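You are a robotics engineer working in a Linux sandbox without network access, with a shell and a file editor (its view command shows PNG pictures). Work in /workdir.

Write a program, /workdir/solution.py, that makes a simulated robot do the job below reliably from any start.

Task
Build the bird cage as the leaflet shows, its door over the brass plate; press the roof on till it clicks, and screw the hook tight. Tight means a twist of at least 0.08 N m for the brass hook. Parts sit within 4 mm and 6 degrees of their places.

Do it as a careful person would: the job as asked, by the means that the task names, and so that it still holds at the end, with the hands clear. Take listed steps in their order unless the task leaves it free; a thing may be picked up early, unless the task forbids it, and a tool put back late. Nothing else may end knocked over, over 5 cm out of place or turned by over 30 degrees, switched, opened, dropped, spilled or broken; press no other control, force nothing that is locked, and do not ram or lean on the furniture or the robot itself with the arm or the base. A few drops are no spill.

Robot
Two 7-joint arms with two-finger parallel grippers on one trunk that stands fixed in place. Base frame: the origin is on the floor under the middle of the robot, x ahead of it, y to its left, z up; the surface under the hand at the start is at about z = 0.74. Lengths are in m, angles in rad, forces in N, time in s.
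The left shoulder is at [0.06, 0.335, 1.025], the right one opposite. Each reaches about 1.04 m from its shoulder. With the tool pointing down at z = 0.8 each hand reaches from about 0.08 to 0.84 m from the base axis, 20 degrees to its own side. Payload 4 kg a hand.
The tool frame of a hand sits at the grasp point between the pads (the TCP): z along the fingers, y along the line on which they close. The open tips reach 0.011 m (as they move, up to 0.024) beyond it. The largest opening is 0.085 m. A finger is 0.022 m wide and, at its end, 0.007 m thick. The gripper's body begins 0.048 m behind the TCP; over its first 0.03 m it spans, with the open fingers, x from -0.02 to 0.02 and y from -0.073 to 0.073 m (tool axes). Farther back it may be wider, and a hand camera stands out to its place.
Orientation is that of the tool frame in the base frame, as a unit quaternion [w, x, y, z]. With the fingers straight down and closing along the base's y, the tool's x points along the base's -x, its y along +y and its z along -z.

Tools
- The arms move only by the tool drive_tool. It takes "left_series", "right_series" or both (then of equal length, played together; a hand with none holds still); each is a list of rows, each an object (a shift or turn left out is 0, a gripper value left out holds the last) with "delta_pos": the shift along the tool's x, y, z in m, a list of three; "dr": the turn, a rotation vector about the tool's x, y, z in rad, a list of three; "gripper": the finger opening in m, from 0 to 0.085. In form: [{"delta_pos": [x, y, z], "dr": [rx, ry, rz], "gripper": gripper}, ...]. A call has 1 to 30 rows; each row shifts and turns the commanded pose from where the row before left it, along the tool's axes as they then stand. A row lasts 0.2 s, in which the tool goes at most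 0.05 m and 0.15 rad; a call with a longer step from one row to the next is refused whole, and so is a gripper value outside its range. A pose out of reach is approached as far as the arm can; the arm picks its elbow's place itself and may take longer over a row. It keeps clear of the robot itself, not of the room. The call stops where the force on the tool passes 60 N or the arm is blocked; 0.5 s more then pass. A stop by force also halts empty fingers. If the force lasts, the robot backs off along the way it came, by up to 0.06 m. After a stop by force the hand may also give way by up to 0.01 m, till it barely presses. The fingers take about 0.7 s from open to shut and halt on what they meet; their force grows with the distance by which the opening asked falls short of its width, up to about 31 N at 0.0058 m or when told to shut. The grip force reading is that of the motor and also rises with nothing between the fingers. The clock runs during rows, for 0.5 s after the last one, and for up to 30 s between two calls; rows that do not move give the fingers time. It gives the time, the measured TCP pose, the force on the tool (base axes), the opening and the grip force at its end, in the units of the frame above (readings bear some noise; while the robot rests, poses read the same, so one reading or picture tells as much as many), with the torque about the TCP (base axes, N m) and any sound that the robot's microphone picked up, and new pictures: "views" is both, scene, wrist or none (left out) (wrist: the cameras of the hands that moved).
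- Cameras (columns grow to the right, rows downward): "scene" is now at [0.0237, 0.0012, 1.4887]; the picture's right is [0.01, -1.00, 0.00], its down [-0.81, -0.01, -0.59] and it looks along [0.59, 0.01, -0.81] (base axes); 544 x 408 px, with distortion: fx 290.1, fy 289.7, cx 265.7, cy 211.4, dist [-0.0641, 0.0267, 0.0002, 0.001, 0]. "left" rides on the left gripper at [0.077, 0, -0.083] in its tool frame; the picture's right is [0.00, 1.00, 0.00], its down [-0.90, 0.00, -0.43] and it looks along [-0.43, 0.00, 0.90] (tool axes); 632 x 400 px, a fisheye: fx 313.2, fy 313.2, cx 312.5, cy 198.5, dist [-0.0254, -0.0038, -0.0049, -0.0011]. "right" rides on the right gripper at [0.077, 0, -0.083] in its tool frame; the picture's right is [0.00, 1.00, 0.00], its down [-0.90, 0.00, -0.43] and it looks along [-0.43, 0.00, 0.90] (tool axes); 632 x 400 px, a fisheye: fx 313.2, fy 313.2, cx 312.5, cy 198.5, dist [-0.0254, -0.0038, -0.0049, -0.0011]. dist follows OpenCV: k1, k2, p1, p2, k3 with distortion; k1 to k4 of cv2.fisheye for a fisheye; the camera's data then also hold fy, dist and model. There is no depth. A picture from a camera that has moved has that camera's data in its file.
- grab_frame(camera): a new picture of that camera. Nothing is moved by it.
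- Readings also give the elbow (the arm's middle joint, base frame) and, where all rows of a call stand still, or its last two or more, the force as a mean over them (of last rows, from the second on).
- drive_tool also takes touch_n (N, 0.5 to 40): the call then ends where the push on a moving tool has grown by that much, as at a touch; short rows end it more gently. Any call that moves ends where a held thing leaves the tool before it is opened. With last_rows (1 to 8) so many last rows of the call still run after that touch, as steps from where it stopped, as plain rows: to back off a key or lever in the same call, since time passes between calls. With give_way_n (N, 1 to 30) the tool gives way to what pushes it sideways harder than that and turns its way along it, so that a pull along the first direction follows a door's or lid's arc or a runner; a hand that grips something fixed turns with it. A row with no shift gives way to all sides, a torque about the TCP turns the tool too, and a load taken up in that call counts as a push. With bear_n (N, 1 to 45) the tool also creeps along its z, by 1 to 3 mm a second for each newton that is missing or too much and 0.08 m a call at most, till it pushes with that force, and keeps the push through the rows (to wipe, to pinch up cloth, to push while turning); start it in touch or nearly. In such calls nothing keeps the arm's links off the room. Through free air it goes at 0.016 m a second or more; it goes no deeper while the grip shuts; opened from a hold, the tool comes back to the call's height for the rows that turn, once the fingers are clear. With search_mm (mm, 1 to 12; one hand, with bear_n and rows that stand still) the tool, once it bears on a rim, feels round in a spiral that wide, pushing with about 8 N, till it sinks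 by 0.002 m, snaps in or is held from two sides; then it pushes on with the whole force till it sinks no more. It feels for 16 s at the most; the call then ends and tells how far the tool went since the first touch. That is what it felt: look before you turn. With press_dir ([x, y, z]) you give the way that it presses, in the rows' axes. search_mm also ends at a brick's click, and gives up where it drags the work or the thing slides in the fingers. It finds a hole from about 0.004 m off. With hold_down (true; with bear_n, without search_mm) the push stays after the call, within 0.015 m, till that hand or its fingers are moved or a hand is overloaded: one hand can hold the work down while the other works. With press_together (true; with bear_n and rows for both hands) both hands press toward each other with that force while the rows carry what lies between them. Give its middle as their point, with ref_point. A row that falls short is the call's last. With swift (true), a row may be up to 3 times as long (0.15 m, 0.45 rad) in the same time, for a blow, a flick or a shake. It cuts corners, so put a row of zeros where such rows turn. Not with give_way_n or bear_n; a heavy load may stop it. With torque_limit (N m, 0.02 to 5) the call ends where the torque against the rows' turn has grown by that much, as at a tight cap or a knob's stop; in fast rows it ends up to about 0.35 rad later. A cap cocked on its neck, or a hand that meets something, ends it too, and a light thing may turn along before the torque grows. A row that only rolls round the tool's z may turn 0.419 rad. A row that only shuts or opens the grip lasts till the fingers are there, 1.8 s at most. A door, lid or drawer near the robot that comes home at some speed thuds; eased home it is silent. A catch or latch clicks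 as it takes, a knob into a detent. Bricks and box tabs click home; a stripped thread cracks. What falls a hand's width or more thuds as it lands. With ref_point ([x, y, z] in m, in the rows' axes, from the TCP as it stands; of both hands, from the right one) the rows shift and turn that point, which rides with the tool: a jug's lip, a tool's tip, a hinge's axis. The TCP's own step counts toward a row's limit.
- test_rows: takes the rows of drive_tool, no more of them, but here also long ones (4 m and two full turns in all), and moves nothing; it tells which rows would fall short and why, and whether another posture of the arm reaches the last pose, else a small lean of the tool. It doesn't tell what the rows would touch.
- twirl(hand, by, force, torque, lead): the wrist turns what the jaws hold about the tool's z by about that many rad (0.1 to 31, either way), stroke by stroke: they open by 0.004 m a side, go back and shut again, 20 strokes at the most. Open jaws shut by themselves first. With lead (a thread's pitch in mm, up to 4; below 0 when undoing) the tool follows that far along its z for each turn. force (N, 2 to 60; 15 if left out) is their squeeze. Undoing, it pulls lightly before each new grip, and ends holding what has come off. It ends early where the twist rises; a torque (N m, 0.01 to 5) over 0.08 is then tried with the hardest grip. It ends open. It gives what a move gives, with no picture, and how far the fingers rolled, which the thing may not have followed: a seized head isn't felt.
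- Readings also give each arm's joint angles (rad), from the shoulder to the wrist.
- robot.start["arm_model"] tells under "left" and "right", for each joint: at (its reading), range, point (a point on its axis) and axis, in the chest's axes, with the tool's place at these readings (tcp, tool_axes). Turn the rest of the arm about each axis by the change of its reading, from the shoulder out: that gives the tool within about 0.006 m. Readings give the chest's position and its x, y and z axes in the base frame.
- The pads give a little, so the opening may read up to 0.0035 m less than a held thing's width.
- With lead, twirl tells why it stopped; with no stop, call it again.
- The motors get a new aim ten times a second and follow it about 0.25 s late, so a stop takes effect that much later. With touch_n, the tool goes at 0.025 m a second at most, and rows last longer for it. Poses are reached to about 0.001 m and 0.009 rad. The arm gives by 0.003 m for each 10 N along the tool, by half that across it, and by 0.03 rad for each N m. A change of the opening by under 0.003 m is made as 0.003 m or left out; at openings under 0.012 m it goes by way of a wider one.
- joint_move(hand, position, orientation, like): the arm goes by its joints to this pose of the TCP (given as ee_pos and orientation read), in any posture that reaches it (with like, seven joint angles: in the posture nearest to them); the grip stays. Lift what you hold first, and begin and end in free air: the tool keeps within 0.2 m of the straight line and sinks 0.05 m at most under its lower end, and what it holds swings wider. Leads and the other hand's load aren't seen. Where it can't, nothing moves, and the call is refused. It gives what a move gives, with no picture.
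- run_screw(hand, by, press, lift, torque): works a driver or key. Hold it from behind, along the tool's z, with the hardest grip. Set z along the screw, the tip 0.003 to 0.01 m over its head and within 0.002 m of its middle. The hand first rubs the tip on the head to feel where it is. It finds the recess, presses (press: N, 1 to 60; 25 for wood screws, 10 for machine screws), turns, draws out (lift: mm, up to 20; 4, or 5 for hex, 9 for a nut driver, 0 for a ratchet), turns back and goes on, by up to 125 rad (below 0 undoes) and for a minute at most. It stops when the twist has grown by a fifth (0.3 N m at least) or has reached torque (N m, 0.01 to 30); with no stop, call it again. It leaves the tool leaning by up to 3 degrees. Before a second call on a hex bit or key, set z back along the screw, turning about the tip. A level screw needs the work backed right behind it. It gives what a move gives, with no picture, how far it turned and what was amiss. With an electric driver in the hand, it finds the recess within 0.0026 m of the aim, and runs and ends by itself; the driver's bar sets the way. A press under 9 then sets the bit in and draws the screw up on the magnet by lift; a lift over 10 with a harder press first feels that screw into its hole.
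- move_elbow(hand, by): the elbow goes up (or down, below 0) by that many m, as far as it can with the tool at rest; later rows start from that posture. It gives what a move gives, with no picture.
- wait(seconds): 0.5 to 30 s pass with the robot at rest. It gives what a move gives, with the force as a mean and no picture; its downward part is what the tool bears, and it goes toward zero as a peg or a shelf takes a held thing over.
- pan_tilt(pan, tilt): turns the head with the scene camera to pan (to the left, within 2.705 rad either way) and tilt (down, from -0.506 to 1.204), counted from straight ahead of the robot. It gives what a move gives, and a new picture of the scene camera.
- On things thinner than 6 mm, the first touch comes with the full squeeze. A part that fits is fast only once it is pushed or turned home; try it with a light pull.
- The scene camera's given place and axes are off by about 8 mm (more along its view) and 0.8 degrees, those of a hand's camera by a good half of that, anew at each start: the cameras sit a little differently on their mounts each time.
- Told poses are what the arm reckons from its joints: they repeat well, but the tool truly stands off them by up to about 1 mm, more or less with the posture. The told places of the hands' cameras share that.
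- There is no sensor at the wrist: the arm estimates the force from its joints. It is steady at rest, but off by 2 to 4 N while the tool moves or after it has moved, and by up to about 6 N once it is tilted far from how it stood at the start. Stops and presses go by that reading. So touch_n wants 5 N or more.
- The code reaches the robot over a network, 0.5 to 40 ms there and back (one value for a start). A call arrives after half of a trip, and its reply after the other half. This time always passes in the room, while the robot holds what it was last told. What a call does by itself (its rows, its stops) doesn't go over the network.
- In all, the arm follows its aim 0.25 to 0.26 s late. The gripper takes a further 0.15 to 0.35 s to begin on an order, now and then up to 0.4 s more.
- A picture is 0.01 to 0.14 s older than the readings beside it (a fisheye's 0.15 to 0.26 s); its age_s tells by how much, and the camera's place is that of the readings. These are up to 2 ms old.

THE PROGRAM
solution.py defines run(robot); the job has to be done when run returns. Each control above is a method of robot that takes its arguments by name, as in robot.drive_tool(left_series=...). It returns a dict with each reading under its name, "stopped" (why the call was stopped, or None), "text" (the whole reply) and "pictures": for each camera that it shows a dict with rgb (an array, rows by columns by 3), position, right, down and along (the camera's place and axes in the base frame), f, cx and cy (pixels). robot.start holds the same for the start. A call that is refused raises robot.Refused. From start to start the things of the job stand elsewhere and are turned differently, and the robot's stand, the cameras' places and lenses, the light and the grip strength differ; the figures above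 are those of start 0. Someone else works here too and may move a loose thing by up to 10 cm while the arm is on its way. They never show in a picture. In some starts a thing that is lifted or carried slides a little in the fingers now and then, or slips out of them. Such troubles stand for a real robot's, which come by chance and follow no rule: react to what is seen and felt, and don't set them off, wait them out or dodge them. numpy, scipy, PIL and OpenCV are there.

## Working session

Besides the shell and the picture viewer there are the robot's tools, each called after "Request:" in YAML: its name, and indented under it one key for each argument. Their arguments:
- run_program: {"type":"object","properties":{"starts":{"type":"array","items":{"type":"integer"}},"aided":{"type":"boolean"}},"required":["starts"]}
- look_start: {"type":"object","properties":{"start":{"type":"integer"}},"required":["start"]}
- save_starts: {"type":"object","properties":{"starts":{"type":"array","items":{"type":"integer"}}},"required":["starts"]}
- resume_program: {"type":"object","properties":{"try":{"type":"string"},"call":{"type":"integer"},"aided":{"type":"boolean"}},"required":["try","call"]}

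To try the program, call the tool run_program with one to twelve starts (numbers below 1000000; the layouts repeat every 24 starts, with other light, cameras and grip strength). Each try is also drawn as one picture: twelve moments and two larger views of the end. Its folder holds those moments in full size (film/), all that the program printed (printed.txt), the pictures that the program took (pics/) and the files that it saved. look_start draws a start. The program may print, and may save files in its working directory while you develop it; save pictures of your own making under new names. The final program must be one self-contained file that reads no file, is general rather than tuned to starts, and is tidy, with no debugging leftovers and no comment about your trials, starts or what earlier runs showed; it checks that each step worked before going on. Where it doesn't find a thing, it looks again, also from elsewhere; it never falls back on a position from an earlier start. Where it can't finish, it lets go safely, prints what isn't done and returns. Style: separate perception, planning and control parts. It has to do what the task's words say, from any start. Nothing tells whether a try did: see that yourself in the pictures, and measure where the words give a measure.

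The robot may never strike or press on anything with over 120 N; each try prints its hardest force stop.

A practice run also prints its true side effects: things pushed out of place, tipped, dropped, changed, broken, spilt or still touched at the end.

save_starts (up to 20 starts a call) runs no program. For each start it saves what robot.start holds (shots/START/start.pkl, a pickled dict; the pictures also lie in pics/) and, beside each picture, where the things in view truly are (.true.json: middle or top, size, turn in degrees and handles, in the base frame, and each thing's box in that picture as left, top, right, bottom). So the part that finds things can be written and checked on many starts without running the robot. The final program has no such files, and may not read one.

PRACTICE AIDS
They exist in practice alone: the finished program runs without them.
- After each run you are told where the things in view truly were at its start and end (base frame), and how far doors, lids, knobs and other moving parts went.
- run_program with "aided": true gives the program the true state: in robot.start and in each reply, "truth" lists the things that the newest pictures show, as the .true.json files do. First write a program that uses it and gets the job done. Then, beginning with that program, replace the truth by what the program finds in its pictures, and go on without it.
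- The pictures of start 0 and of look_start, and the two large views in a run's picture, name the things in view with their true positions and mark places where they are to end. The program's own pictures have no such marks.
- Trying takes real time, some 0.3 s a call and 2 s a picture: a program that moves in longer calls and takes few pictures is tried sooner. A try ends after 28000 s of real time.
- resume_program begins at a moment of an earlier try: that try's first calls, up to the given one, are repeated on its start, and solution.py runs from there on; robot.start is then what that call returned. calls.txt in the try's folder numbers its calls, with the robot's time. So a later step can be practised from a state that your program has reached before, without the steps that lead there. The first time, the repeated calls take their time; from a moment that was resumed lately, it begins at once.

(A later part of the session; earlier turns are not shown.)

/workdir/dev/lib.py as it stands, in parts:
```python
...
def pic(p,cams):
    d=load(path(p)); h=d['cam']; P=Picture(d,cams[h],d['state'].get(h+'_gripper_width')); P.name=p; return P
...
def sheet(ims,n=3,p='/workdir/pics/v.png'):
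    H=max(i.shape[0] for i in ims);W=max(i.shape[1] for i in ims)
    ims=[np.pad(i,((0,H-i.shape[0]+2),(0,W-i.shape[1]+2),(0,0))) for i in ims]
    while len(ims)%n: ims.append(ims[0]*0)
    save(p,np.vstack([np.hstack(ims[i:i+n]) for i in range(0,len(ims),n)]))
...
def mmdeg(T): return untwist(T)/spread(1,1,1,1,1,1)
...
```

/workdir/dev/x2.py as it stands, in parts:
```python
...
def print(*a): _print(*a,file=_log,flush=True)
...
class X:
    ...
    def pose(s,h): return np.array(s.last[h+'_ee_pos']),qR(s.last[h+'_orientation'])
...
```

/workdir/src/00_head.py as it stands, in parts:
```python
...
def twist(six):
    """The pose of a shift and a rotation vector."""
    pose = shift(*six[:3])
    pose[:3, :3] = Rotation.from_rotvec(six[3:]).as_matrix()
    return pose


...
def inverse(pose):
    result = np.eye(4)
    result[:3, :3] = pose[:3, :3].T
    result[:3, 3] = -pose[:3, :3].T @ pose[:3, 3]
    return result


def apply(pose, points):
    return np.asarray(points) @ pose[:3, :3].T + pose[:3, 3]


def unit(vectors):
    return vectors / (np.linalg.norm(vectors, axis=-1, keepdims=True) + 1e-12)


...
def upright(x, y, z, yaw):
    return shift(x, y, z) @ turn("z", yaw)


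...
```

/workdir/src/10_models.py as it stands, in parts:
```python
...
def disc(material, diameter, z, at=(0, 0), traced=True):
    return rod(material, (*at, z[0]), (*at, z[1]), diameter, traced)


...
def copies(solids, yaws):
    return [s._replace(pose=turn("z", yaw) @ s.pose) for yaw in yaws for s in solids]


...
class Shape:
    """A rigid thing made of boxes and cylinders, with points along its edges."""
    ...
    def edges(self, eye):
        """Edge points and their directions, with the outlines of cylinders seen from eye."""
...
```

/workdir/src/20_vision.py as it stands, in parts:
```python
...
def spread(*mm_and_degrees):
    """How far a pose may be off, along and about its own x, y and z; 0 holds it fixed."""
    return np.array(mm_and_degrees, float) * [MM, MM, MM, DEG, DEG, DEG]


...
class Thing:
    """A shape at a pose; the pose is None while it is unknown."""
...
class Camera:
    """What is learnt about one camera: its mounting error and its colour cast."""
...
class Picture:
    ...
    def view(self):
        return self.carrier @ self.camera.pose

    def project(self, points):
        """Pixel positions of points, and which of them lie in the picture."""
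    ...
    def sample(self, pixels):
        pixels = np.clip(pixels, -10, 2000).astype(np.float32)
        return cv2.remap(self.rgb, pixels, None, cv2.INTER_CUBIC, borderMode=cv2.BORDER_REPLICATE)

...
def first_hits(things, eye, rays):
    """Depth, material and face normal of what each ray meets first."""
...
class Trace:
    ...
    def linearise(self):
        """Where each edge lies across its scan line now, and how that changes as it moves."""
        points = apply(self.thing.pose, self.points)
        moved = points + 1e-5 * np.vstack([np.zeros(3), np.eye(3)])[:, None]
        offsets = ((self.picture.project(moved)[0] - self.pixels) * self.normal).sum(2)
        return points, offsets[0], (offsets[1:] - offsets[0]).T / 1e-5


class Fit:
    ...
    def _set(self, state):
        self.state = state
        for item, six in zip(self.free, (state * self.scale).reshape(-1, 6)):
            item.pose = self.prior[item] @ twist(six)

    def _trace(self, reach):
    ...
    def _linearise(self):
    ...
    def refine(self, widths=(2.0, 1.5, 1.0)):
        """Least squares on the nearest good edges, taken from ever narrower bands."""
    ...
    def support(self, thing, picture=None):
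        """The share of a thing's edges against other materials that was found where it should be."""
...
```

```bash
cd /workdir && cat dev/x2.py dev/e5.py dev/view.py tab.py; ls runs/*/ ; ls shots/0 shots/0/pics; cat shots/0/pics/*scene.true.json | head -60
```

```text
import numpy as np, pickle, math
from scipy.spatial.transform import Rotation as Rot
np.set_printoptions(suppress=True,precision=4,linewidth=160)
_log=open('log.txt','w')
_print=print
def print(*a): _print(*a,file=_log,flush=True)
def qR(q): return Rot.from_quat([q[1],q[2],q[3],q[0]]).as_matrix()
def Rq(R):
    q=Rot.from_matrix(R).as_quat(); return [float(q[3]),float(q[0]),float(q[1]),float(q[2])]
DOWN=np.diag([-1.,1,-1])
def Rz(a): return Rot.from_euler('z',a,degrees=True).as_matrix()
def Ry(a): return Rot.from_euler('y',a,degrees=True).as_matrix()
def Rx(a): return Rot.from_euler('x',a,degrees=True).as_matrix()
CAM=np.array([0.077,0,-0.083]); ALONG=np.array([-0.43,0,0.903]); Z=np.array([0,0,1.])
LIM=np.array([3.054,2.199,3.054,2.53,3.054,2.042,3.054])
def postures(h,p,R):
    sg=1 if h=='left' else -1
    S=np.array([0.06,0.335*sg,1.025]);L1,L2,L3=0.4208,0.3144,0.3095
    W=np.array(p)-L3*R[:,2];D=np.linalg.norm(W-S);out=[]
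    if D>L1+L2-0.002: print('too far',D); D=L1+L2-0.002
    w=(W-S)/np.linalg.norm(W-S);up=Z-w*w[2];up/=np.linalg.norm(up);side=np.cross(up,w)*sg
    a=(L1**2-L2**2+D*D)/(2*D);r=math.sqrt(L1**2-a*a)
    for psi in range(-40,61,10):
        E=S+a*w+r*(math.cos(math.radians(psi))*up+math.sin(math.radians(psi))*side)
        ua=(E-S)/L1;fa=(W-E);fa/=np.linalg.norm(fa)
        q1=math.atan2(ua[1],ua[0]);q2=math.acos(ua[2]);R2=Rot.from_euler('ZY',[q1,q2]).as_matrix()
        b=R2.T@fa;q3=math.atan2(b[1],b[0]);q4=math.acos(b[2]);R4=R2@Rot.from_euler('ZY',[q3,q4]).as_matrix()
        q5,q6,q7=Rot.from_matrix(R4.T@R@Rz(180)).as_euler('ZYZ')
        wr=lambda a:(a+np.pi)%(2*np.pi)-np.pi
        for fl,(a5,a6,a7) in enumerate(((q5,q6,q7),(wr(q5+np.pi),-q6,wr(q7+np.pi)))):
            q=np.array([-q1*sg,q2,q3*sg,q4,a5*sg,a6,a7*sg])
            m=(LIM-abs(q)).min()
            cost=((psi-0)/40)**2+(max(0,0.4-m)/0.2)**2+(100 if m<0.02 else 0)+(max(0,abs(E[1])-0.48)/0.03)**2+(a5/2)**2
            out.append((cost,psi,q))
    return sorted(out,key=lambda t:t[0])
class X:
    def __init__(s,robot):
        s.r=robot; s.last=dict(robot.start); s.cmd={h:s.pose(h) for h in('left','right')}
    def pose(s,h): return np.array(s.last[h+'_ee_pos']),qR(s.last[h+'_orientation'])
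    def upd(s,r):
        s.last={**s.last,**r}
        extra=[l for l in r['text'].split('\n') if l.split(':')[0] not in KN and not l.startswith(('left_','right_')) and 'joints allow' not in l]
        if extra: print('   >>',' | '.join(extra)[:600])
        return r
    def rep(s,h,w):
        q,Q=s.pose(h);p,R=s.cmd[h]
        print(h[0],w,q,'e',np.round((q-p)*1000,1),np.round(np.degrees(Rot.from_matrix(Q@R.T).as_rotvec()),1),'F',s.last[h+'_contact_force'],s.last[h+'_torque'],'w',s.last[h+'_gripper_width'],'q',np.round(s.last[h+'_joint angles'],2),'t',s.last['time'])
    def jm(s,h,p,R):
        c,psi,q=postures(h,p,R)[0]
        try: r=s.upd(s.r.joint_move(hand=h,position=[float(v) for v in p],orientation=Rq(R),like=q.tolist()))
        except s.r.Refused as e: print('REFUSED',p,e); return False
        s.cmd[h]=(np.array(p,float),R); s.rep(h,'jm'); print('      like',np.round(q,2),psi); 
        if r['stopped']: s.cmd[h]=s.pose(h)
        return True
    def go(s,h,p,R=None,step=0.04,ang=0.13,grip=None,still=0,**kw):
        p0,R0=s.cmd[h]; p=np.array(p,float)
        if R is None: R=R0
        rv=Rot.from_matrix(R0.T@R).as_rotvec()
        n=max(1,math.ceil(np.linalg.norm(p-p0)/step),math.ceil(np.linalg.norm(rv)/ang))
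        rows=[];Rc=R0
        for i in range(n):
            row={'delta_pos':(Rc.T@(p-p0)/n).tolist(),'dr':(rv/n).tolist()}
            if grip is not None: row['gripper']=grip
            rows.append(row); Rc=Rc@Rot.from_rotvec(rv/n).as_matrix()
        rows+=[{}]*still
        s.cmd[h]=(p,R)
        while rows:
            r=s.upd(s.r.drive_tool(**{h+'_series':rows[:30]},**kw)); rows=rows[30:]
            if r['stopped']: break
        s.rep(h,'go')
        if r['stopped'] or 'bear_n' in kw or 'give_way_n' in kw: s.cmd[h]=s.pose(h)
        return r
    def by(s,h,d,**kw): return s.go(h,s.cmd[h][0]+np.array(d,float),**kw)
    def grip(s,h,w):
        r=s.upd(s.r.drive_tool(**{h+'_series':[{'gripper':w}]}))
        s.rep(h,'grip %.4f %s'%(w,r[h+'_gripper_force'])); return r
    def snap(s,cam,name):
        r=s.r.grab_frame(camera=cam)
        d=dict(r['pictures'][cam]); d['state']={k:v for k,v in s.last.items() if k not in('pictures','arm_model')}; d['truth']=r.get('truth'); d['cam']=cam
        pickle.dump(d,open(name+'.pkl','wb')); return d
    def look(s,h,target,dist,yaw=0,pitch=0,name=None,jm=False):
        R=Rz(yaw)@Ry(-pitch)@DOWN
        c=np.array(target)-dist*(R@ALONG)
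        (s.jm if jm else s.go)(h,c-R@CAM,R)
        return s.snap(h,name)
KN={'time','chest position','chest axes','head pan, tilt','truth'}
def ax(y): y=np.radians(y); return np.array([np.cos(y),np.sin(y),0]),np.array([-np.sin(y),np.cos(y),0])
def GR(yaw,phi,lean,cam):
    """grille frame (u,n,z); tool closes along n; phi>0: wrist toward +u; lean>0: wrist toward -n; cam=+1: camera on +u side"""
    B=np.array([[cam,0,0],[0,-cam,0],[0,0,-1.]])
    return Rz(yaw)@Rx(lean)@Ry(phi)@B
def tip(w): return 0.011+math.sqrt(0.0572**2-(w/2-0.005)**2)-0.0432
def runner(c,yaw,back=0):
    u,n=ax(yaw); R=Rz(yaw+90)@Ry(-60)@Rz(180)@DOWN
    return np.array([c[0],c[1],0.803])+n*(-0.0835-0.003-0.002-0.0198)-back*R[:,2],R
def run(robot):
    x=X(robot);L='left';R_='right'
    x.go(R_,[0.40,-0.25,1.10])
    u,n=ax(-89);c=np.array([0.557,0.195,0.0])
    R=Rz(-89-90)@Ry(0)@GR(0,0,0,-1)
    g=c-0.069*u+(0.746+tip(0.003))*Z
    x.jm(L,g+[0,0,0.25],R); x.go(L,g+0.06*Z,grip=0.03); x.go(L,g,step=0.02); x.grip(L,0)
    x.by(L,[-0.0,0,0.22])
    g2=np.array([0.615,-0.02+0.069,0.0]); R=GR(180,0,0,-1)
    x.go(L,g2+0.98*Z,R); x.go(L,g2+0.82*Z)
    x.go(L,g2+0.76*Z,step=0.005,touch_n=6); x.grip(L,0.012); x.by(L,0.22*Z)
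    c=np.array([0.748,0.219,0]);yaw=-92
    p,R=runner(c,yaw,0.05)
    x.grip(L,0.085)
    x.jm(L,p+[-0.03,0,0.2],R); x.go(L,p)
    x.go(L,*runner(c,yaw),step=0.02); x.grip(L,0)
    yaw=-100; x.go(L,*runner(c,yaw),step=0.008,ang=0.03)
    c=c-0.07*ax(yaw)[1]; x.go(L,*runner(c,yaw),step=0.008,ang=0.03)
    for yaw in (-105,-110): x.go(L,*runner(c,yaw),step=0.008,ang=0.03)
    print('rack',c,yaw)
    x.grip(L,0.085); x.go(L,*runner(c,yaw,0.04)); x.by(L,0.2*Z)
    x.look(L,[0.68,0.235,0.9],0.2,160,-15,'top',jm=True)
    i=0
    for tgt,d,yaw,pitch in [([0.475,-0.335,0.80],0.17,90,0),([0.475,-0.335,0.80],0.17,90,45),([0.475,-0.335,0.80],0.17,135,20),([0.475,-0.335,0.80],0.17,180,-25),([0.475,-0.335,0.80],0.17,200,10),([0.475,-0.335,0.80],0.17,270,20),
        ([0.55,-0.269,0.76],0.17,240,0),([0.728,-0.295,0.78],0.25,180,-25),([0.728,-0.295,0.79],0.15,180,-45)]:
        R=Rz(yaw)@Ry(-pitch)@DOWN; t=np.array(tgt)-d*(R@ALONG)-R@CAM
        x.jm(R_,[t[0],t[1],1.0],R); x.look(R_,tgt,d,yaw,pitch,'d%d'%i); x.go(R_,[t[0],t[1],1.0]); i+=1
    for tgt,d,yaw,pitch in [([0.475,-0.335,0.80],0.17,0,30),([0.728,-0.295,0.78],0.2,0,40)]:
        R=Rz(yaw)@Ry(-pitch)@DOWN; t=np.array(tgt)-d*(R@ALONG)-R@CAM
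        x.jm(R_,[t[0],t[1],1.0],R); x.look(R_,tgt,d,yaw,pitch,'d%d'%i); x.go(R_,[t[0],t[1],1.0]); i+=1
import pickle,sys,cv2,numpy as np
def load(p): return pickle.load(open(p,'rb'))
def project(cam,P):
    P=np.asarray(P,float)-cam['position']
    x=P@cam['right'];y=P@cam['down'];z=P@cam['along']
    k=cam['dist']
    if cam['model']=='fisheye':
        r=np.hypot(x,y)+1e-12;t=np.arctan2(r,z);t2=t*t
        s=t*(1+t2*(k[0]+t2*(k[1]+t2*(k[2]+t2*k[3]))))/r
        u,v=x*s,y*s
    else:
        a,b=x/z,y/z;r2=a*a+b*b;s=1+r2*(k[0]+r2*(k[1]+r2*k[4]))
        u=a*s+2*k[2]*a*b+k[3]*(r2+2*a*a);v=b*s+k[2]*(r2+2*b*b)+2*k[3]*a*b
    return np.stack([cam['f']*u+cam['cx'],cam['fy']*v+cam['cy']],-1)
def ray(cam,uv):
    uv=np.asarray(uv,float);a=(uv[...,0]-cam['cx'])/cam['f'];b=(uv[...,1]-cam['cy'])/cam['fy'];k=cam['dist']
    td=np.hypot(a,b)+1e-12;t=td.copy()
    for _ in range(10):
        t2=t*t;t=td/(1+t2*(k[0]+t2*(k[1]+t2*(k[2]+t2*k[3]))))
    s=np.sin(t)/td
    return (a*s)[...,None]*cam['right']+(b*s)[...,None]*cam['down']+np.cos(t)[...,None]*cam['along']
def plane(cam,o,ex,ey,w,h,res):
    X,Y=np.meshgrid(np.arange(-w/2,w/2,res),np.arange(-h/2,h/2,res))
    P=np.asarray(o)+X[...,None]*np.asarray(ex,float)+Y[...,None]*np.asarray(ey,float)
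    uv=project(cam,P).astype(np.float32)
    return cv2.remap(cam['rgb'],uv[...,0],uv[...,1],cv2.INTER_CUBIC)
def save(p,im): cv2.imwrite(p,np.ascontiguousarray(im[:,:,::-1]))
def big(p,s=2,rot=True,crop=None,gain=1):
    im=load(p)['rgb']
    if rot: im=im[::-1,::-1]
    if crop: im=im[crop[1]:crop[3],crop[0]:crop[2]]
    im=np.clip(im*float(gain),0,255).astype(np.uint8)
    return cv2.resize(im,None,fx=s,fy=s,interpolation=cv2.INTER_CUBIC)
if __name__=='__main__':
    ims=[big(p,2 if len(sys.argv)<4 else 1.4) for p in sys.argv[1:]]
    if len(ims)>1:
        if len(ims)%2: ims.append(ims[0]*0)
        ims=[np.hstack(ims[i:i+2]) for i in range(0,len(ims),2)]
    save('pics/v.png',np.vstack(ims))
import json,glob,sys
rows={}
for s in range(24):
    T={}
    for c in ['scene','left','right']:
        try: d=json.load(open(f'shots/{s}/pics/000_{c}.true.json'))
        except: continue
        for t in d['things']:
            T[(t['name'],tuple(t['centre']))]=t
    for (n,c),t in T.items():
        rows.setdefault(n,[]).append((s,t['centre'],t['yaw'],t['size'],{k:v for k,v in t.items() if k not in('name','centre','yaw','size','box','tilt')}))
for n in rows:
    print(n)
    for r in rows[n]: print('  ',*r)
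runs/002_start1/:
pics

runs/003_start0/:
calls.txt
cup0.pkl
door0.pkl
film
film.png
frame0.pkl
frame1.pkl
leaf0.pkl
leaf1.pkl
pan0.pkl
perch0.pkl
pics
printed.txt
rack0.pkl
roof0.pkl
scene0.pkl
solution.py

runs/004_start0/:
calls.txt
film
film.png
pics
post0.pkl
post1.pkl
post2.pkl
post3.pkl
post4.pkl
printed.txt
rack0.pkl
rack1.pkl
rack2.pkl
rack3.pkl
rack4.pkl
rack5.pkl
rack6.pkl
rack7.pkl
solution.py

runs/005_start0/:
calls.txt
film
film.png
g0.pkl
g1.pkl
g2.pkl
g3.pkl
held.pkl
held2.pkl
pics
pre.pkl
printed.txt
sc.pkl
solution.py

runs/006_start0/:
calls.txt
film
film.png
log.txt
panR.pkl
panheld.pkl
panin.pkl
panover.pkl
panpre.pkl
pics
printed.txt
runheld.pkl
runpost.pkl
runpre.pkl
solution.py
top.pkl

runs/007_start0/:
calls.txt
d0.pkl
d1.pkl
d10.pkl
d2.pkl
d3.pkl
d4.pkl
d5.pkl
d6.pkl
d7.pkl
d8.pkl
d9.pkl
film
film.png
log.txt
pics
printed.txt
solution.py
top.pkl
shots/0:
pics
start.pkl

shots/0/pics:
000_left.json
000_left.png
000_left.true.json
000_right.json
000_right.png
000_right.true.json
000_scene.json
000_scene.png
000_scene.true.json
{"time_s": 0.0, "things": [{"name": "side grille", "centre": [0.72, 0.22, 0.832], "size": [0.18, 0.02, 0.148], "yaw": -92.0, "tilt": 0, "foot_top_z": [0.758, 0.906], "box": [164, 136, 226, 172]}, {"name": "side grille", "centre": [0.775, 0.218, 0.832], "size": [0.18, 0.02, 0.148], "yaw": -92.0, "tilt": 0, "foot_top_z": [0.758, 0.906], "box": [173, 125, 228, 161]}, {"name": "back grille", "centre": [0.844, 0.216, 0.832], "size": [0.18, 0.047, 0.148], "yaw": -92.0, "tilt": 0, "foot_top_z": [0.758, 0.906], "box": [181, 113, 230, 150]}, {"name": "front grille", "centre": [0.659, 0.222, 0.832], "size": [0.18, 0.016, 0.148], "yaw": -92.0, "tilt": 0, "foot_top_z": [0.758, 0.906], "box": [158, 147, 224, 183]}, {"name": "sliding door",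 "centre": [0.466, -0.299, 0.794], "size": [0.058, 0.022, 0.072], "yaw": -90.0, "tilt": 1, "foot_top_z": [0.758, 0.83], "box": [355, 217, 383, 232]}, {"name": "floor pan", "centre": [0.557, 0.195, 0.751], "size": [0.14, 0.14, 0.022], "yaw": -89.0, "tilt": 0, "foot_top_z": [0.74, 0.762], "box": [175, 190, 226, 230]}, {"name": "wooden perch", "centre": [0.511, 0.378, 0.772], "size": [0.18, 0.012, 0.012], "yaw": -86.0, "tilt": 0, "foot_top_z": [0.766, 0.778], "box": [107, 213, 168, 220]}, {"name": "seed cup", "centre": [0.48, -0.171, 0.755], "size": [0.037, 0.037, 0.031], "yaw": -105.0, "tilt": 0, "foot_top_z": [0.74, 0.771], "box": [315, 223, 329, 236]}, {"name": "seed cup", "centre": [0.55, -0.269, 0.755], "size": [0.037, 0.037, 0.031], "yaw": -101.0, "tilt": 0, "foot_top_z": [0.74, 0.771], "box": [344, 204, 358, 217]}, {"name": "cage roof", "centre": [0.728, -0.295, 0.771], "size": [0.216, 0.216, 0.063], "yaw": -78.0, "tilt": 0, "foot_top_z": [0.74, 0.803], "box": [311, 148, 390, 201]}, {"name": "brass hook", "centre": [0.476, -0.369, 0.79], "size": [0.038, 0.026, 0.063], "yaw": 0.0, "tilt": 0, "foot_top_z": [0.758, 0.821], "box": [384, 217, 397, 235]}, {"name": "door holder", "centre": [0.475, -0.324, 0.761], "size": [0.13, 0.06, 0.042], "yaw": -90.0, "tilt": 0, "foot_top_z": [0.74, 0.782], "box": [349, 223, 397, 243]}, {"name": "perch holder", "centre": [0.511, 0.378, 0.757], "size": [0.16, 0.044, 0.034], "yaw": -86.0, "tilt": 0, "foot_top_z": [0.74, 0.774], "box": [112, 212, 168, 229]}, {"name": "cage frame", "centre": [0.615, -0.02, 0.834], "size": [0.216, 0.216, 0.189], "yaw": -90.0, "tilt": 0, "foot_top_z": [0.74, 0.929], "box": [231, 130, 312, 224]}]}
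```

View /workdir/start0/pics/000_scene.png

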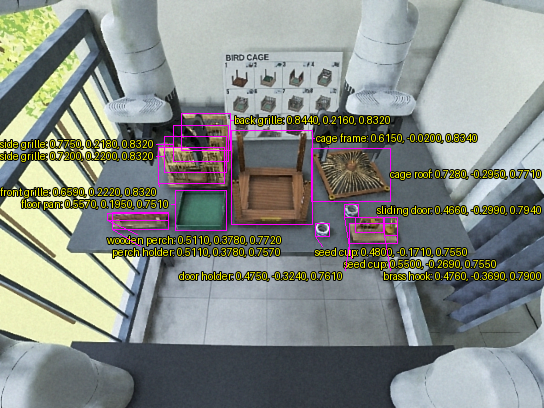

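```bash
cd /workdir && python3 dev/view.py runs/003_start0/leaf1.pkl runs/003_start0/frame0.pkl runs/003_start0/frame1.pkl runs/004_start0/post0.pkl
```

```text
(no output)
```

View /workdir/pics/v.png

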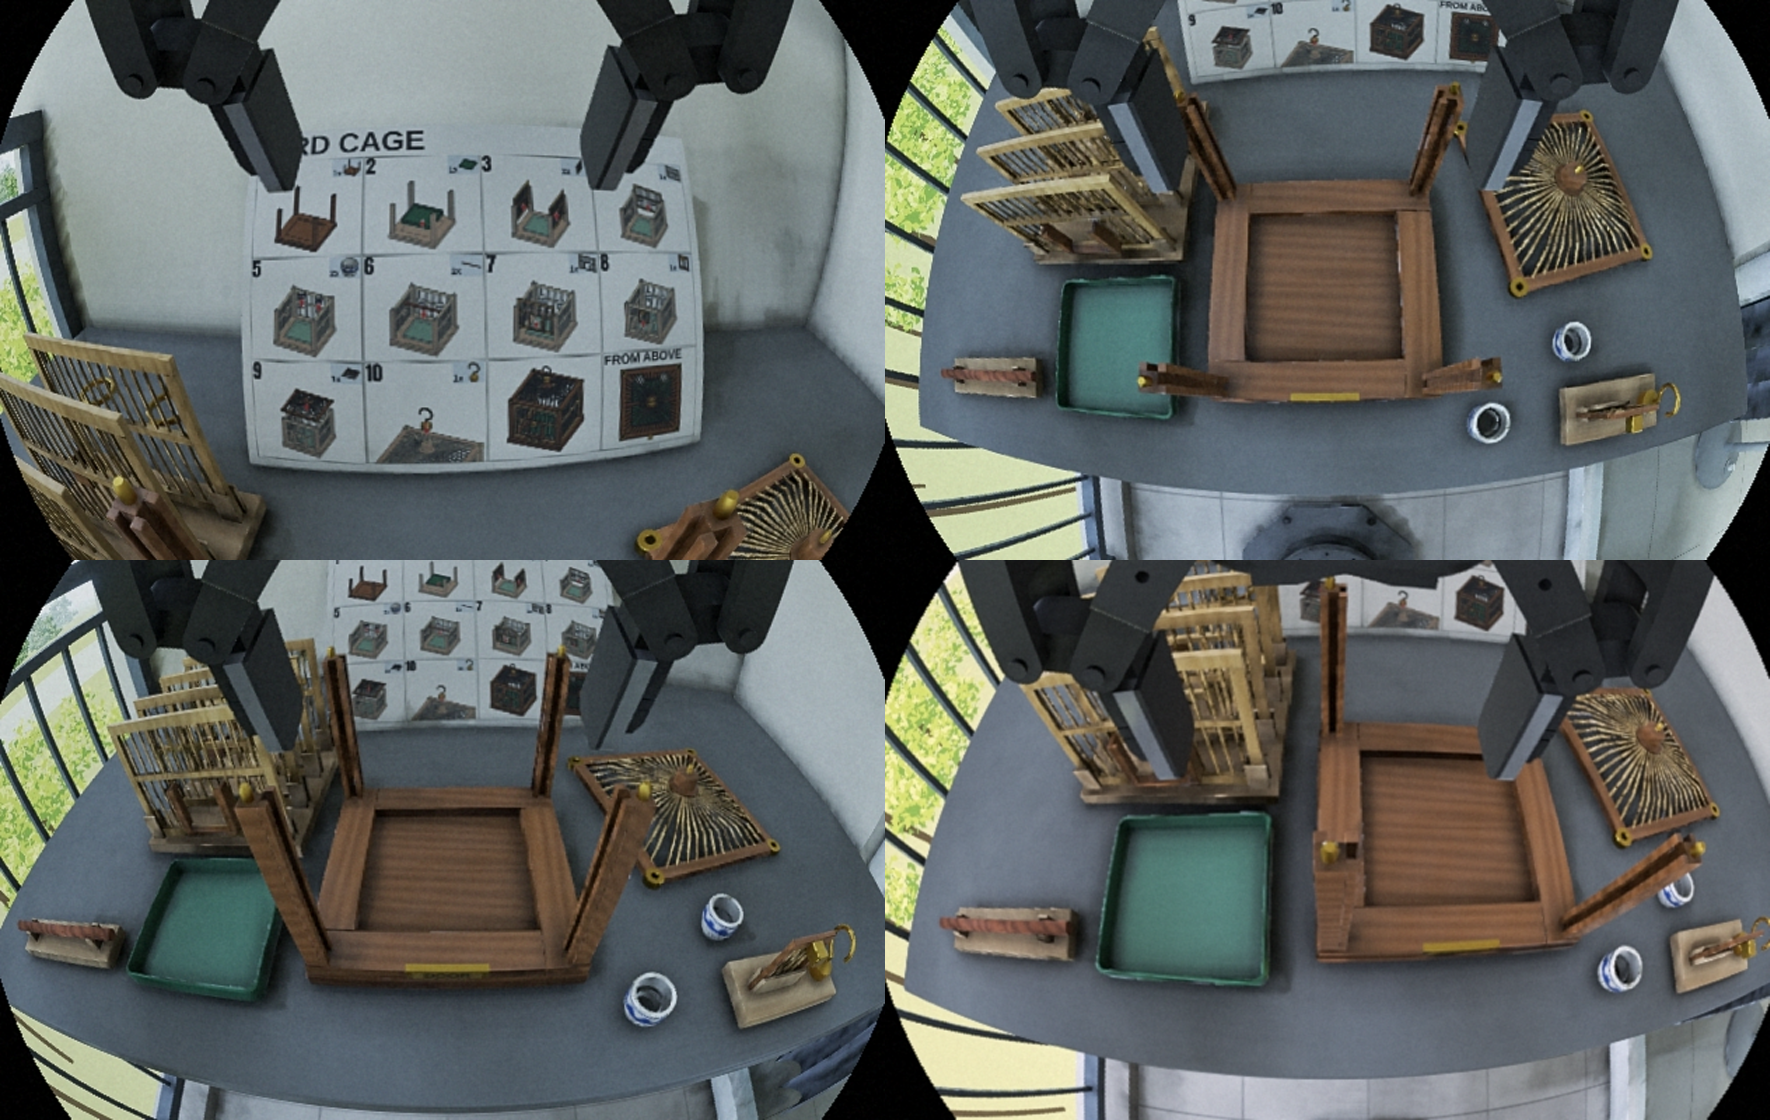

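```bash
cd /workdir && cat >> dev/lib.py <<'EOF'

from scipy.spatial import cKDTree
def dimfit(pics,items,scenery,free,fingers=False,rounds=4,widths=(2.0,1.5,1.0),sig=2.0,fixed=(),show=True):
    """items: list of (things, builder, dims dict). Fits dims with poses."""
    targets=[t for th,_,_ in items for t in th]
    fit=Fit(pics,targets,scenery,free,fingers)
    keys=[(i,k) for i,(_,_,d) in enumerate(items) for k in d if k not in fixed]
    d0={ik:items[ik[0]][2][ik[1]] for ik in keys}
    for r in range(rounds):
        for th,b,d in items:
            s=b(**d)
            for t in th: t.shape=s
        band=widths if r<rounds-2 else (1.0,0.8,0.7)
        fit._trace(math.ceil(3*band[0]))
        pert={ik:items[ik[0]][1](**{**items[ik[0]][2],ik[1]:items[ik[0]][2][ik[1]]+1e-5}) for ik in keys}
        JD=[]
        for tr in fit.traces:
            J=np.zeros((len(tr.points),len(keys)))
            if tr.thing in targets:
                eye=apply(inverse(tr.thing.pose),tr.picture.view[:3,3]); E=tr.thing.shape.edges(eye)[0]
                idx=cKDTree(E).query(tr.points)[1]; g=tr.linearise()[2]@tr.thing.pose[:3,:3]
                for j,ik in enumerate(keys):
                    if tr.thing in items[ik[0]][0]:
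                        E2=pert[ik].edges(eye)[0]
                        if len(E2)!=len(E): continue
                        J[:,j]=(((E2-E)[idx]/1e-5)*g).sum(1)
            JD.append(J)
        JD=np.vstack(JD)*sig
        ev=np.vstack([t.evidence for t in fit.traces]); pl=np.vstack([t.places for t in fit.traces])
        x0=np.array([(items[i][2][k]-d0[i,k])/sig for i,k in keys]); x=x0.copy(); n=len(fit.state)
        for w in np.repeat(band,2):
            off,rows=fit._linearise(); off=off+JD@(x-x0); A=np.c_[rows,JD]
            ms=pl-off[:,None]; W=ev*np.exp(-0.5*(ms/w)**2); best=np.arange(len(A)),W.argmax(1); m,wt=ms[best],W[best]
            H=A.T@(A*wt[:,None])+np.eye(A.shape[1]); st=np.r_[fit.state,x]; st=st+np.linalg.solve(H,A.T@(wt*m)-st)
            fit._set(st[:n]); x=st[n:]
        for (i,k),v in zip(keys,x): items[i][2][k]=d0[i,k]+v*sig
    sd=np.sqrt(np.diag(np.linalg.inv(H)))[n:]*sig
    for th,b,d in items:
        s=b(**d)
        for t in th: t.shape=s
    if show: print(' '.join(f'{k}={items[i][2][k]:.1f}({s:.1f})' for (i,k),s in zip(keys,sd)),' rms',np.sqrt((wt*m*m).sum()/wt.sum()).round(2))
    return fit.refine((1.0,0.8))
def wireframe(P,things,scenery,centre,size,px=440,gain=None,draw=True,label=''):
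    """a zoomed virtual pinhole view at centre (size m wide) with the model's visible edges"""
    eye=P.view[:3,3]; z=unit(np.array(centre)-eye); x=unit(np.cross(z,UP if abs(z[2])<.97 else [1,0,0])); y=np.cross(z,x); D=np.linalg.norm(centre-eye)
    U,V=np.meshgrid(*[(np.arange(px)-px/2)*size/px]*2)
    im=P.sample(P.project(np.array(centre)+U[...,None]*x+V[...,None]*y)[0]); im=np.clip(im*(gain or min(3,115/np.median(im))),0,255).astype(np.uint8)
    for t in things if draw else []:
        s=Shape(t.shape.solids,size/MM/70); pts=apply(t.pose,s.edges(apply(inverse(t.pose),eye))[0]); r=pts-eye
        uv=np.c_[r@x,r@y]/(r@z)[:,None]*D*px/size+px/2; k=((uv>0)&(uv<px)).all(1); r,uv=r[k],uv[k]
        if not len(r): continue
        dep=first_hits(list({*scenery,t}),eye,unit(r))[0]
        for p in uv[dep>np.linalg.norm(r,axis=1)-0.0004]: cv2.circle(im,(int(p[0]*16),int(p[1]*16)),10,(0,255,255),-1,cv2.LINE_AA,4)
    cv2.putText(im,label or P.name,(4,14),0,0.45,(255,255,0),1)
    return im
EOF
cat > dev/f1.py <<'EOF'
exec(open('/workdir/dev/lib.py').read())
cams={h:Camera(h) for h in('left','right')}
cams['left'].pose=twist(spread(2.6,3,-2,-.33,-.45,.03)); cams['right'].pose=twist(spread(-1,-5,-2,-.2,.12,.32))
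names='3/frame0 3/frame1 3/leaf1 4/post0 4/post1 4/post2 4/post3 4/post4 3/pan0 3/rack0 3/roof0 3/cup0 3/door0'.split()
pics=[pic(n,cams) for n in names]
def frame(b=108,bz=18,so=106,si=72,sz=26,pi=92,po=104,ch=86,g0=91.5,g1=98.5,top=179,pin=97.5,pd=6.5,pt=188,px=106.5,pw=30,px2=100,co=104,ci=86):
    return Shape([box("wood", (-b, b), (-b, b), (0, bz)),
     box("brass", (-px, -px2), (-pw, pw), (bz, sz+.5))]
    + copies([box("wood", (si, so), (-so, si), (bz, sz)),
              box("wood", (pi, po), (pi, po), (sz, top)),
              box("wood", (ch, pi), (g1, co), (sz, top)),
              box("wood", (g1, co), (ch, pi), (sz, top)),
              box("wood", (ci, g0), (ci, g0), (sz, top)),
              disc("brass", pd, (top, pt), (pin, pin))], (0, 90, 180, 270)), spacing=4.01)
F=Thing('frame',frame(),upright(.615,-.02,.74,0))
free={cams['left']:MOUNT_ERROR,cams['right']:MOUNT_ERROR,**{p:ARM_ERROR for p in pics}}
import inspect
D={k:v.default for k,v in inspect.signature(frame).parameters.items()}
Fit(pics,[F],[Thing('t',TABLE,np.eye(4))],free).refine((3,2,1))
fit=dimfit(pics,[([F],frame,D)],[Thing('t',TABLE,np.eye(4))],free,rounds=5)
print({h:mmdeg(c.pose) for h,c in cams.items()})
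for p in pics: print(p.name,mmdeg(p.pose),fit.support(F,p).round(2), p.view[:3,3])
ims=[]
for p in pics[3:8]+pics[:3]:
    tops=[apply(F.pose,np.array([a*95,b*95,179])*MM) for a in(-1,1) for b in(-1,1)]
    tops=sorted([t for t in tops if p.project(t[None])[1][0]],key=lambda t:np.linalg.norm(t-p.view[:3,3]))
    ims+=[wireframe(p,[F],[],tops[0],.04,330,draw=d) for d in(0,1)]
sheet(ims,4)
EOF
time python3 dev/f1.py
```

```text
b=106.1(0.2) bz=28.3(0.3) so=106.0(0.1) si=72.0(2.0) sz=28.4(0.3) pi=91.1(0.2) po=103.9(0.1) ch=86.2(0.1) g0=91.4(0.2) g1=98.7(0.2) top=178.7(0.4) pin=97.7(0.3) pd=6.2(0.4) pt=188.0(2.0) px=106.4(0.2) pw=29.9(0.4) px2=99.9(0.2) co=103.8(0.1) ci=86.2(0.1)  rms 0.31
{'left': array([ 2.79,  2.35, -2.09, -0.5 , -0.53, -0.01]), 'right': array([-0.48, -5.87, -3.34, -0.39,  0.1 ,  0.33])}
3/frame0 [-0.09  0.41  0.01  0.02  0.07 -0.04] 0.63 [ 0.51 -0.03  1.16]
3/frame1 [ 0.39 -0.37 -0.28 -0.03  0.13 -0.03] 0.73 [ 0.36 -0.02  1.04]
3/leaf1 [ 0.22 -0.05 -0.52  0.03  0.04 -0.01] 0.2 [ 0.65 -0.03  1.03]
4/post0 [-0.63 -0.04 -0.17 -0.   -0.01 -0.04] 0.7 [0.45 0.08 1.08]
4/post1 [0.28 0.21 1.3  0.02 0.01 0.05] 0.87 [0.5  0.12 1.08]
4/post2 [ 0.2   0.27 -0.6   0.   -0.    0.07] 0.95 [0.63 0.13 1.06]
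4/post3 [ 0.01 -0.12  0.63  0.01  0.02  0.03] 0.8 [0.53 0.07 1.1 ]
4/post4 [0.24 0.31 0.07 0.08 0.03 0.01] 0.76 [0.55 0.09 1.1 ]
3/pan0 [ 0.03 -0.36 -0.4  -0.02 -0.05 -0.04] 0.92 [0.44 0.2  1.01]
3/rack0 [-0.13 -0.29 -0.83 -0.1  -0.   -0.07] 0.8 [0.54 0.22 1.08]
3/roof0 [-0.51 -0.25  0.18 -0.07 -0.07  0.03] 0.64 [ 0.61 -0.3   0.99]
3/cup0 [ 0.42  0.22  0.33  0.04 -0.06  0.05] 0.45 [ 0.39 -0.17  0.94]
3/door0 [-0.42  0.02  0.25  0.01 -0.1   0.01] 0.2 [ 0.38 -0.32  0.97]
real	0m10.350s
user	0m11.313s
sys	0m0.549s
```

View /workdir/pics/v.png

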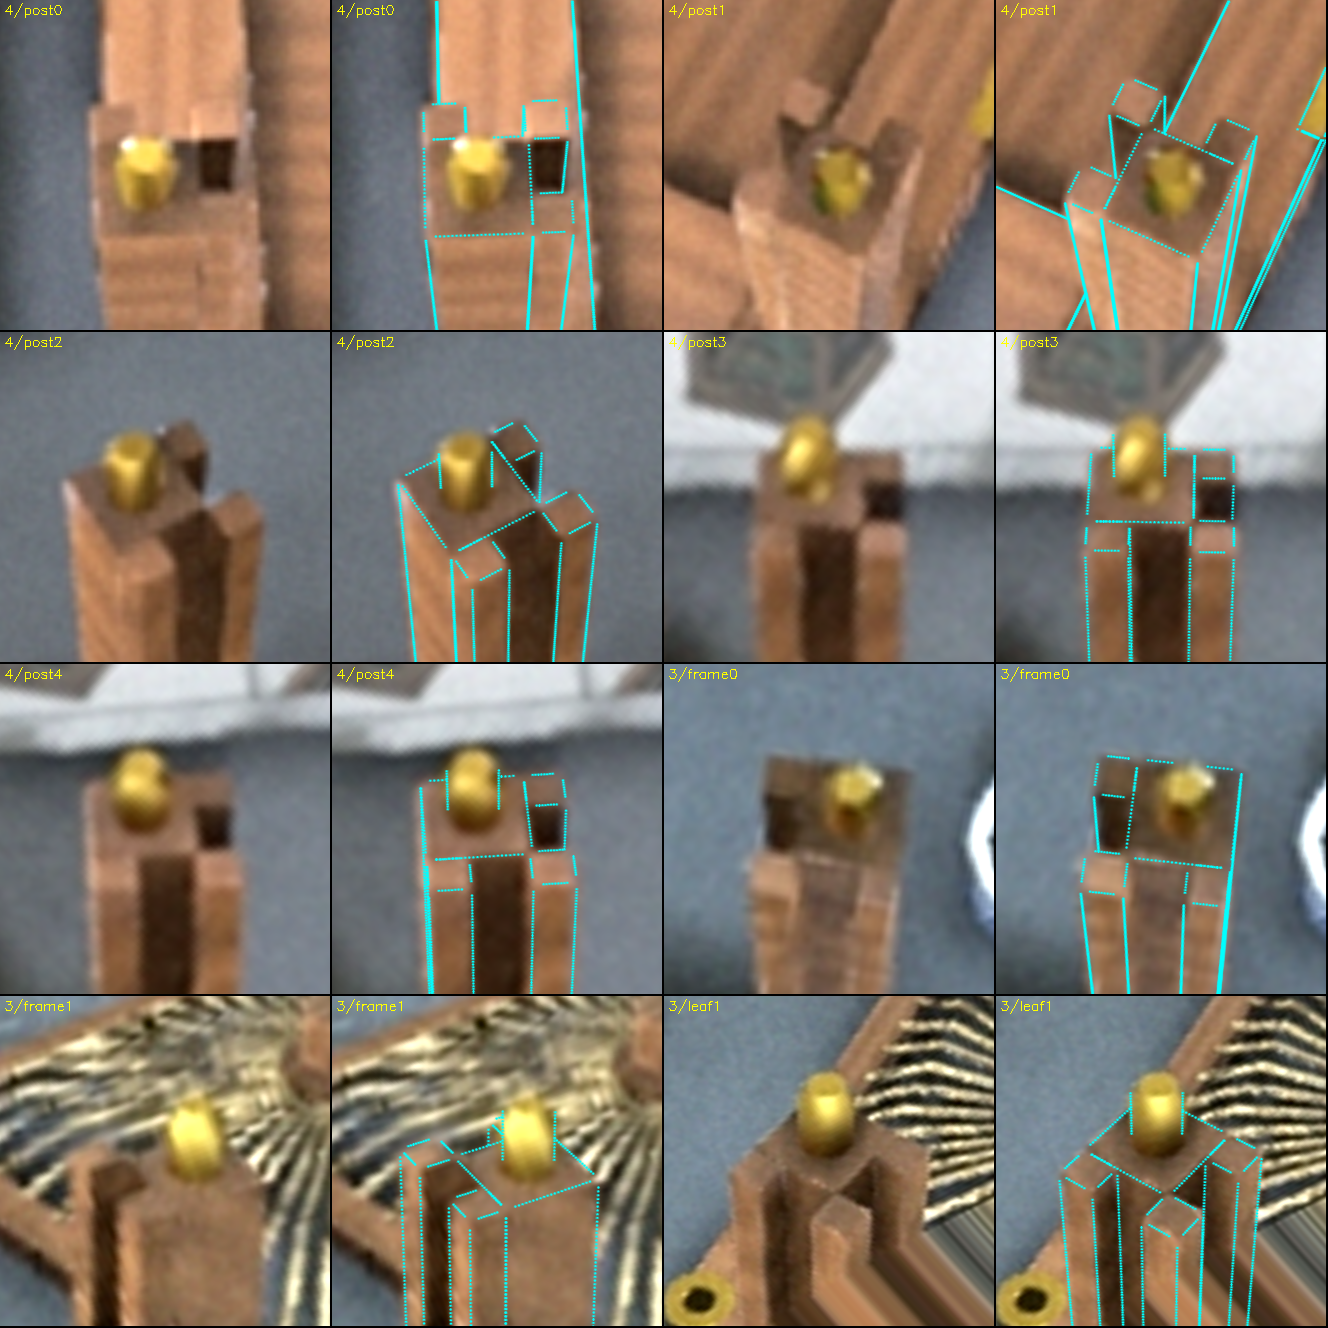

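```bash
cd /workdir && cat > dev/f1.py <<'EOF'
exec(open('/workdir/dev/lib.py').read())
import inspect
cams={h:Camera(h) for h in('left','right')}
cams['left'].pose=twist(spread(2.6,3,-2,-.33,-.45,.03)); cams['right'].pose=twist(spread(-1,-5,-2,-.2,.12,.32))
names='3/frame0 3/frame1 4/post0 4/post1 4/post2 4/post3 4/post4 3/pan0 3/rack0 3/roof0 3/cup0 3/door0'.split()
pics=[pic(n,cams) for n in names]
def frame(b=108,bz=8,fz=18,so=106,si=72,sz=28.3,pi=91.1,po=104,ch=86,g0=91.4,g1=98.7,top=179,pin=97.5,pd=6.3,px=106.5,pw=30,px2=100,co=104,ci=86):
    return Shape([box("wood", (-b, b), (-b, b), (0, bz)),box("wood", (-80, 80), (-80, 80), (bz, fz),False),
     box("brass", (-px, -px2), (-pw, pw), (15, sz+.3))]
    + copies([box("wood", (si, so), (-so, si), (bz, sz)),
              box("wood", (pi, po), (pi, po), (sz, top)),
              box("wood", (ch, pi), (g1, co), (sz, top)),
              box("wood", (g1, co), (ch, pi), (sz, top)),
              box("wood", (ci, g0), (ci, g0), (sz, top)),
              disc("brass", pd, (top, 188), (pin, pin))], (0, 90, 180, 270)), spacing=4.01)
F=Thing('frame',frame(),upright(.615,-.02,.74,0))
free={cams['left']:MOUNT_ERROR,cams['right']:MOUNT_ERROR,**{p:ARM_ERROR for p in pics}}
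D={k:v.default for k,v in inspect.signature(frame).parameters.items()}
Fit(pics,[F],[Thing('t',TABLE,np.eye(4))],free).refine((3,2,1))
fit=dimfit(pics,[([F],frame,D)],[Thing('t',TABLE,np.eye(4))],free,rounds=5)
print({h:mmdeg(c.pose) for h,c in cams.items()})
by={p.name:p for p in pics}
ims=[]
for n,c,s in [('3/frame1',(-106,-60,15),.12),('3/cup0',(-106,-90,15),.1),('3/pan0',(-90,106,15),.1),('3/roof0',(0,-106,15),.12),('3/frame1',(72,50,20),.1),('4/post0',(50,-72,20),.1)]:
    ims+=[wireframe(by[n],[F],[],apply(F.pose,np.array(c)*MM),s,330,draw=d) for d in(0,1)]
sheet(ims,4)
EOF
time python3 dev/f1.py
```

```text
b=107.3(0.3) bz=8.0(2.0) fz=18.0(2.0) so=106.0(0.2) si=71.7(0.1) sz=26.8(0.5) pi=91.1(0.2) po=104.0(0.2) ch=86.3(0.2) g0=91.5(0.2) g1=98.8(0.2) top=177.5(0.6) pin=97.7(0.3) pd=5.9(0.5) px=106.6(0.2) pw=29.9(0.4) px2=100.1(0.2) co=104.0(0.2) ci=86.3(0.1)  rms 0.29
{'left': array([ 3.03,  1.79, -1.24, -0.47, -0.55,  0.01]), 'right': array([-0.56, -6.21, -2.17, -0.33,  0.09,  0.31])}
real	0m10.459s
user	0m11.376s
sys	0m0.488s
```

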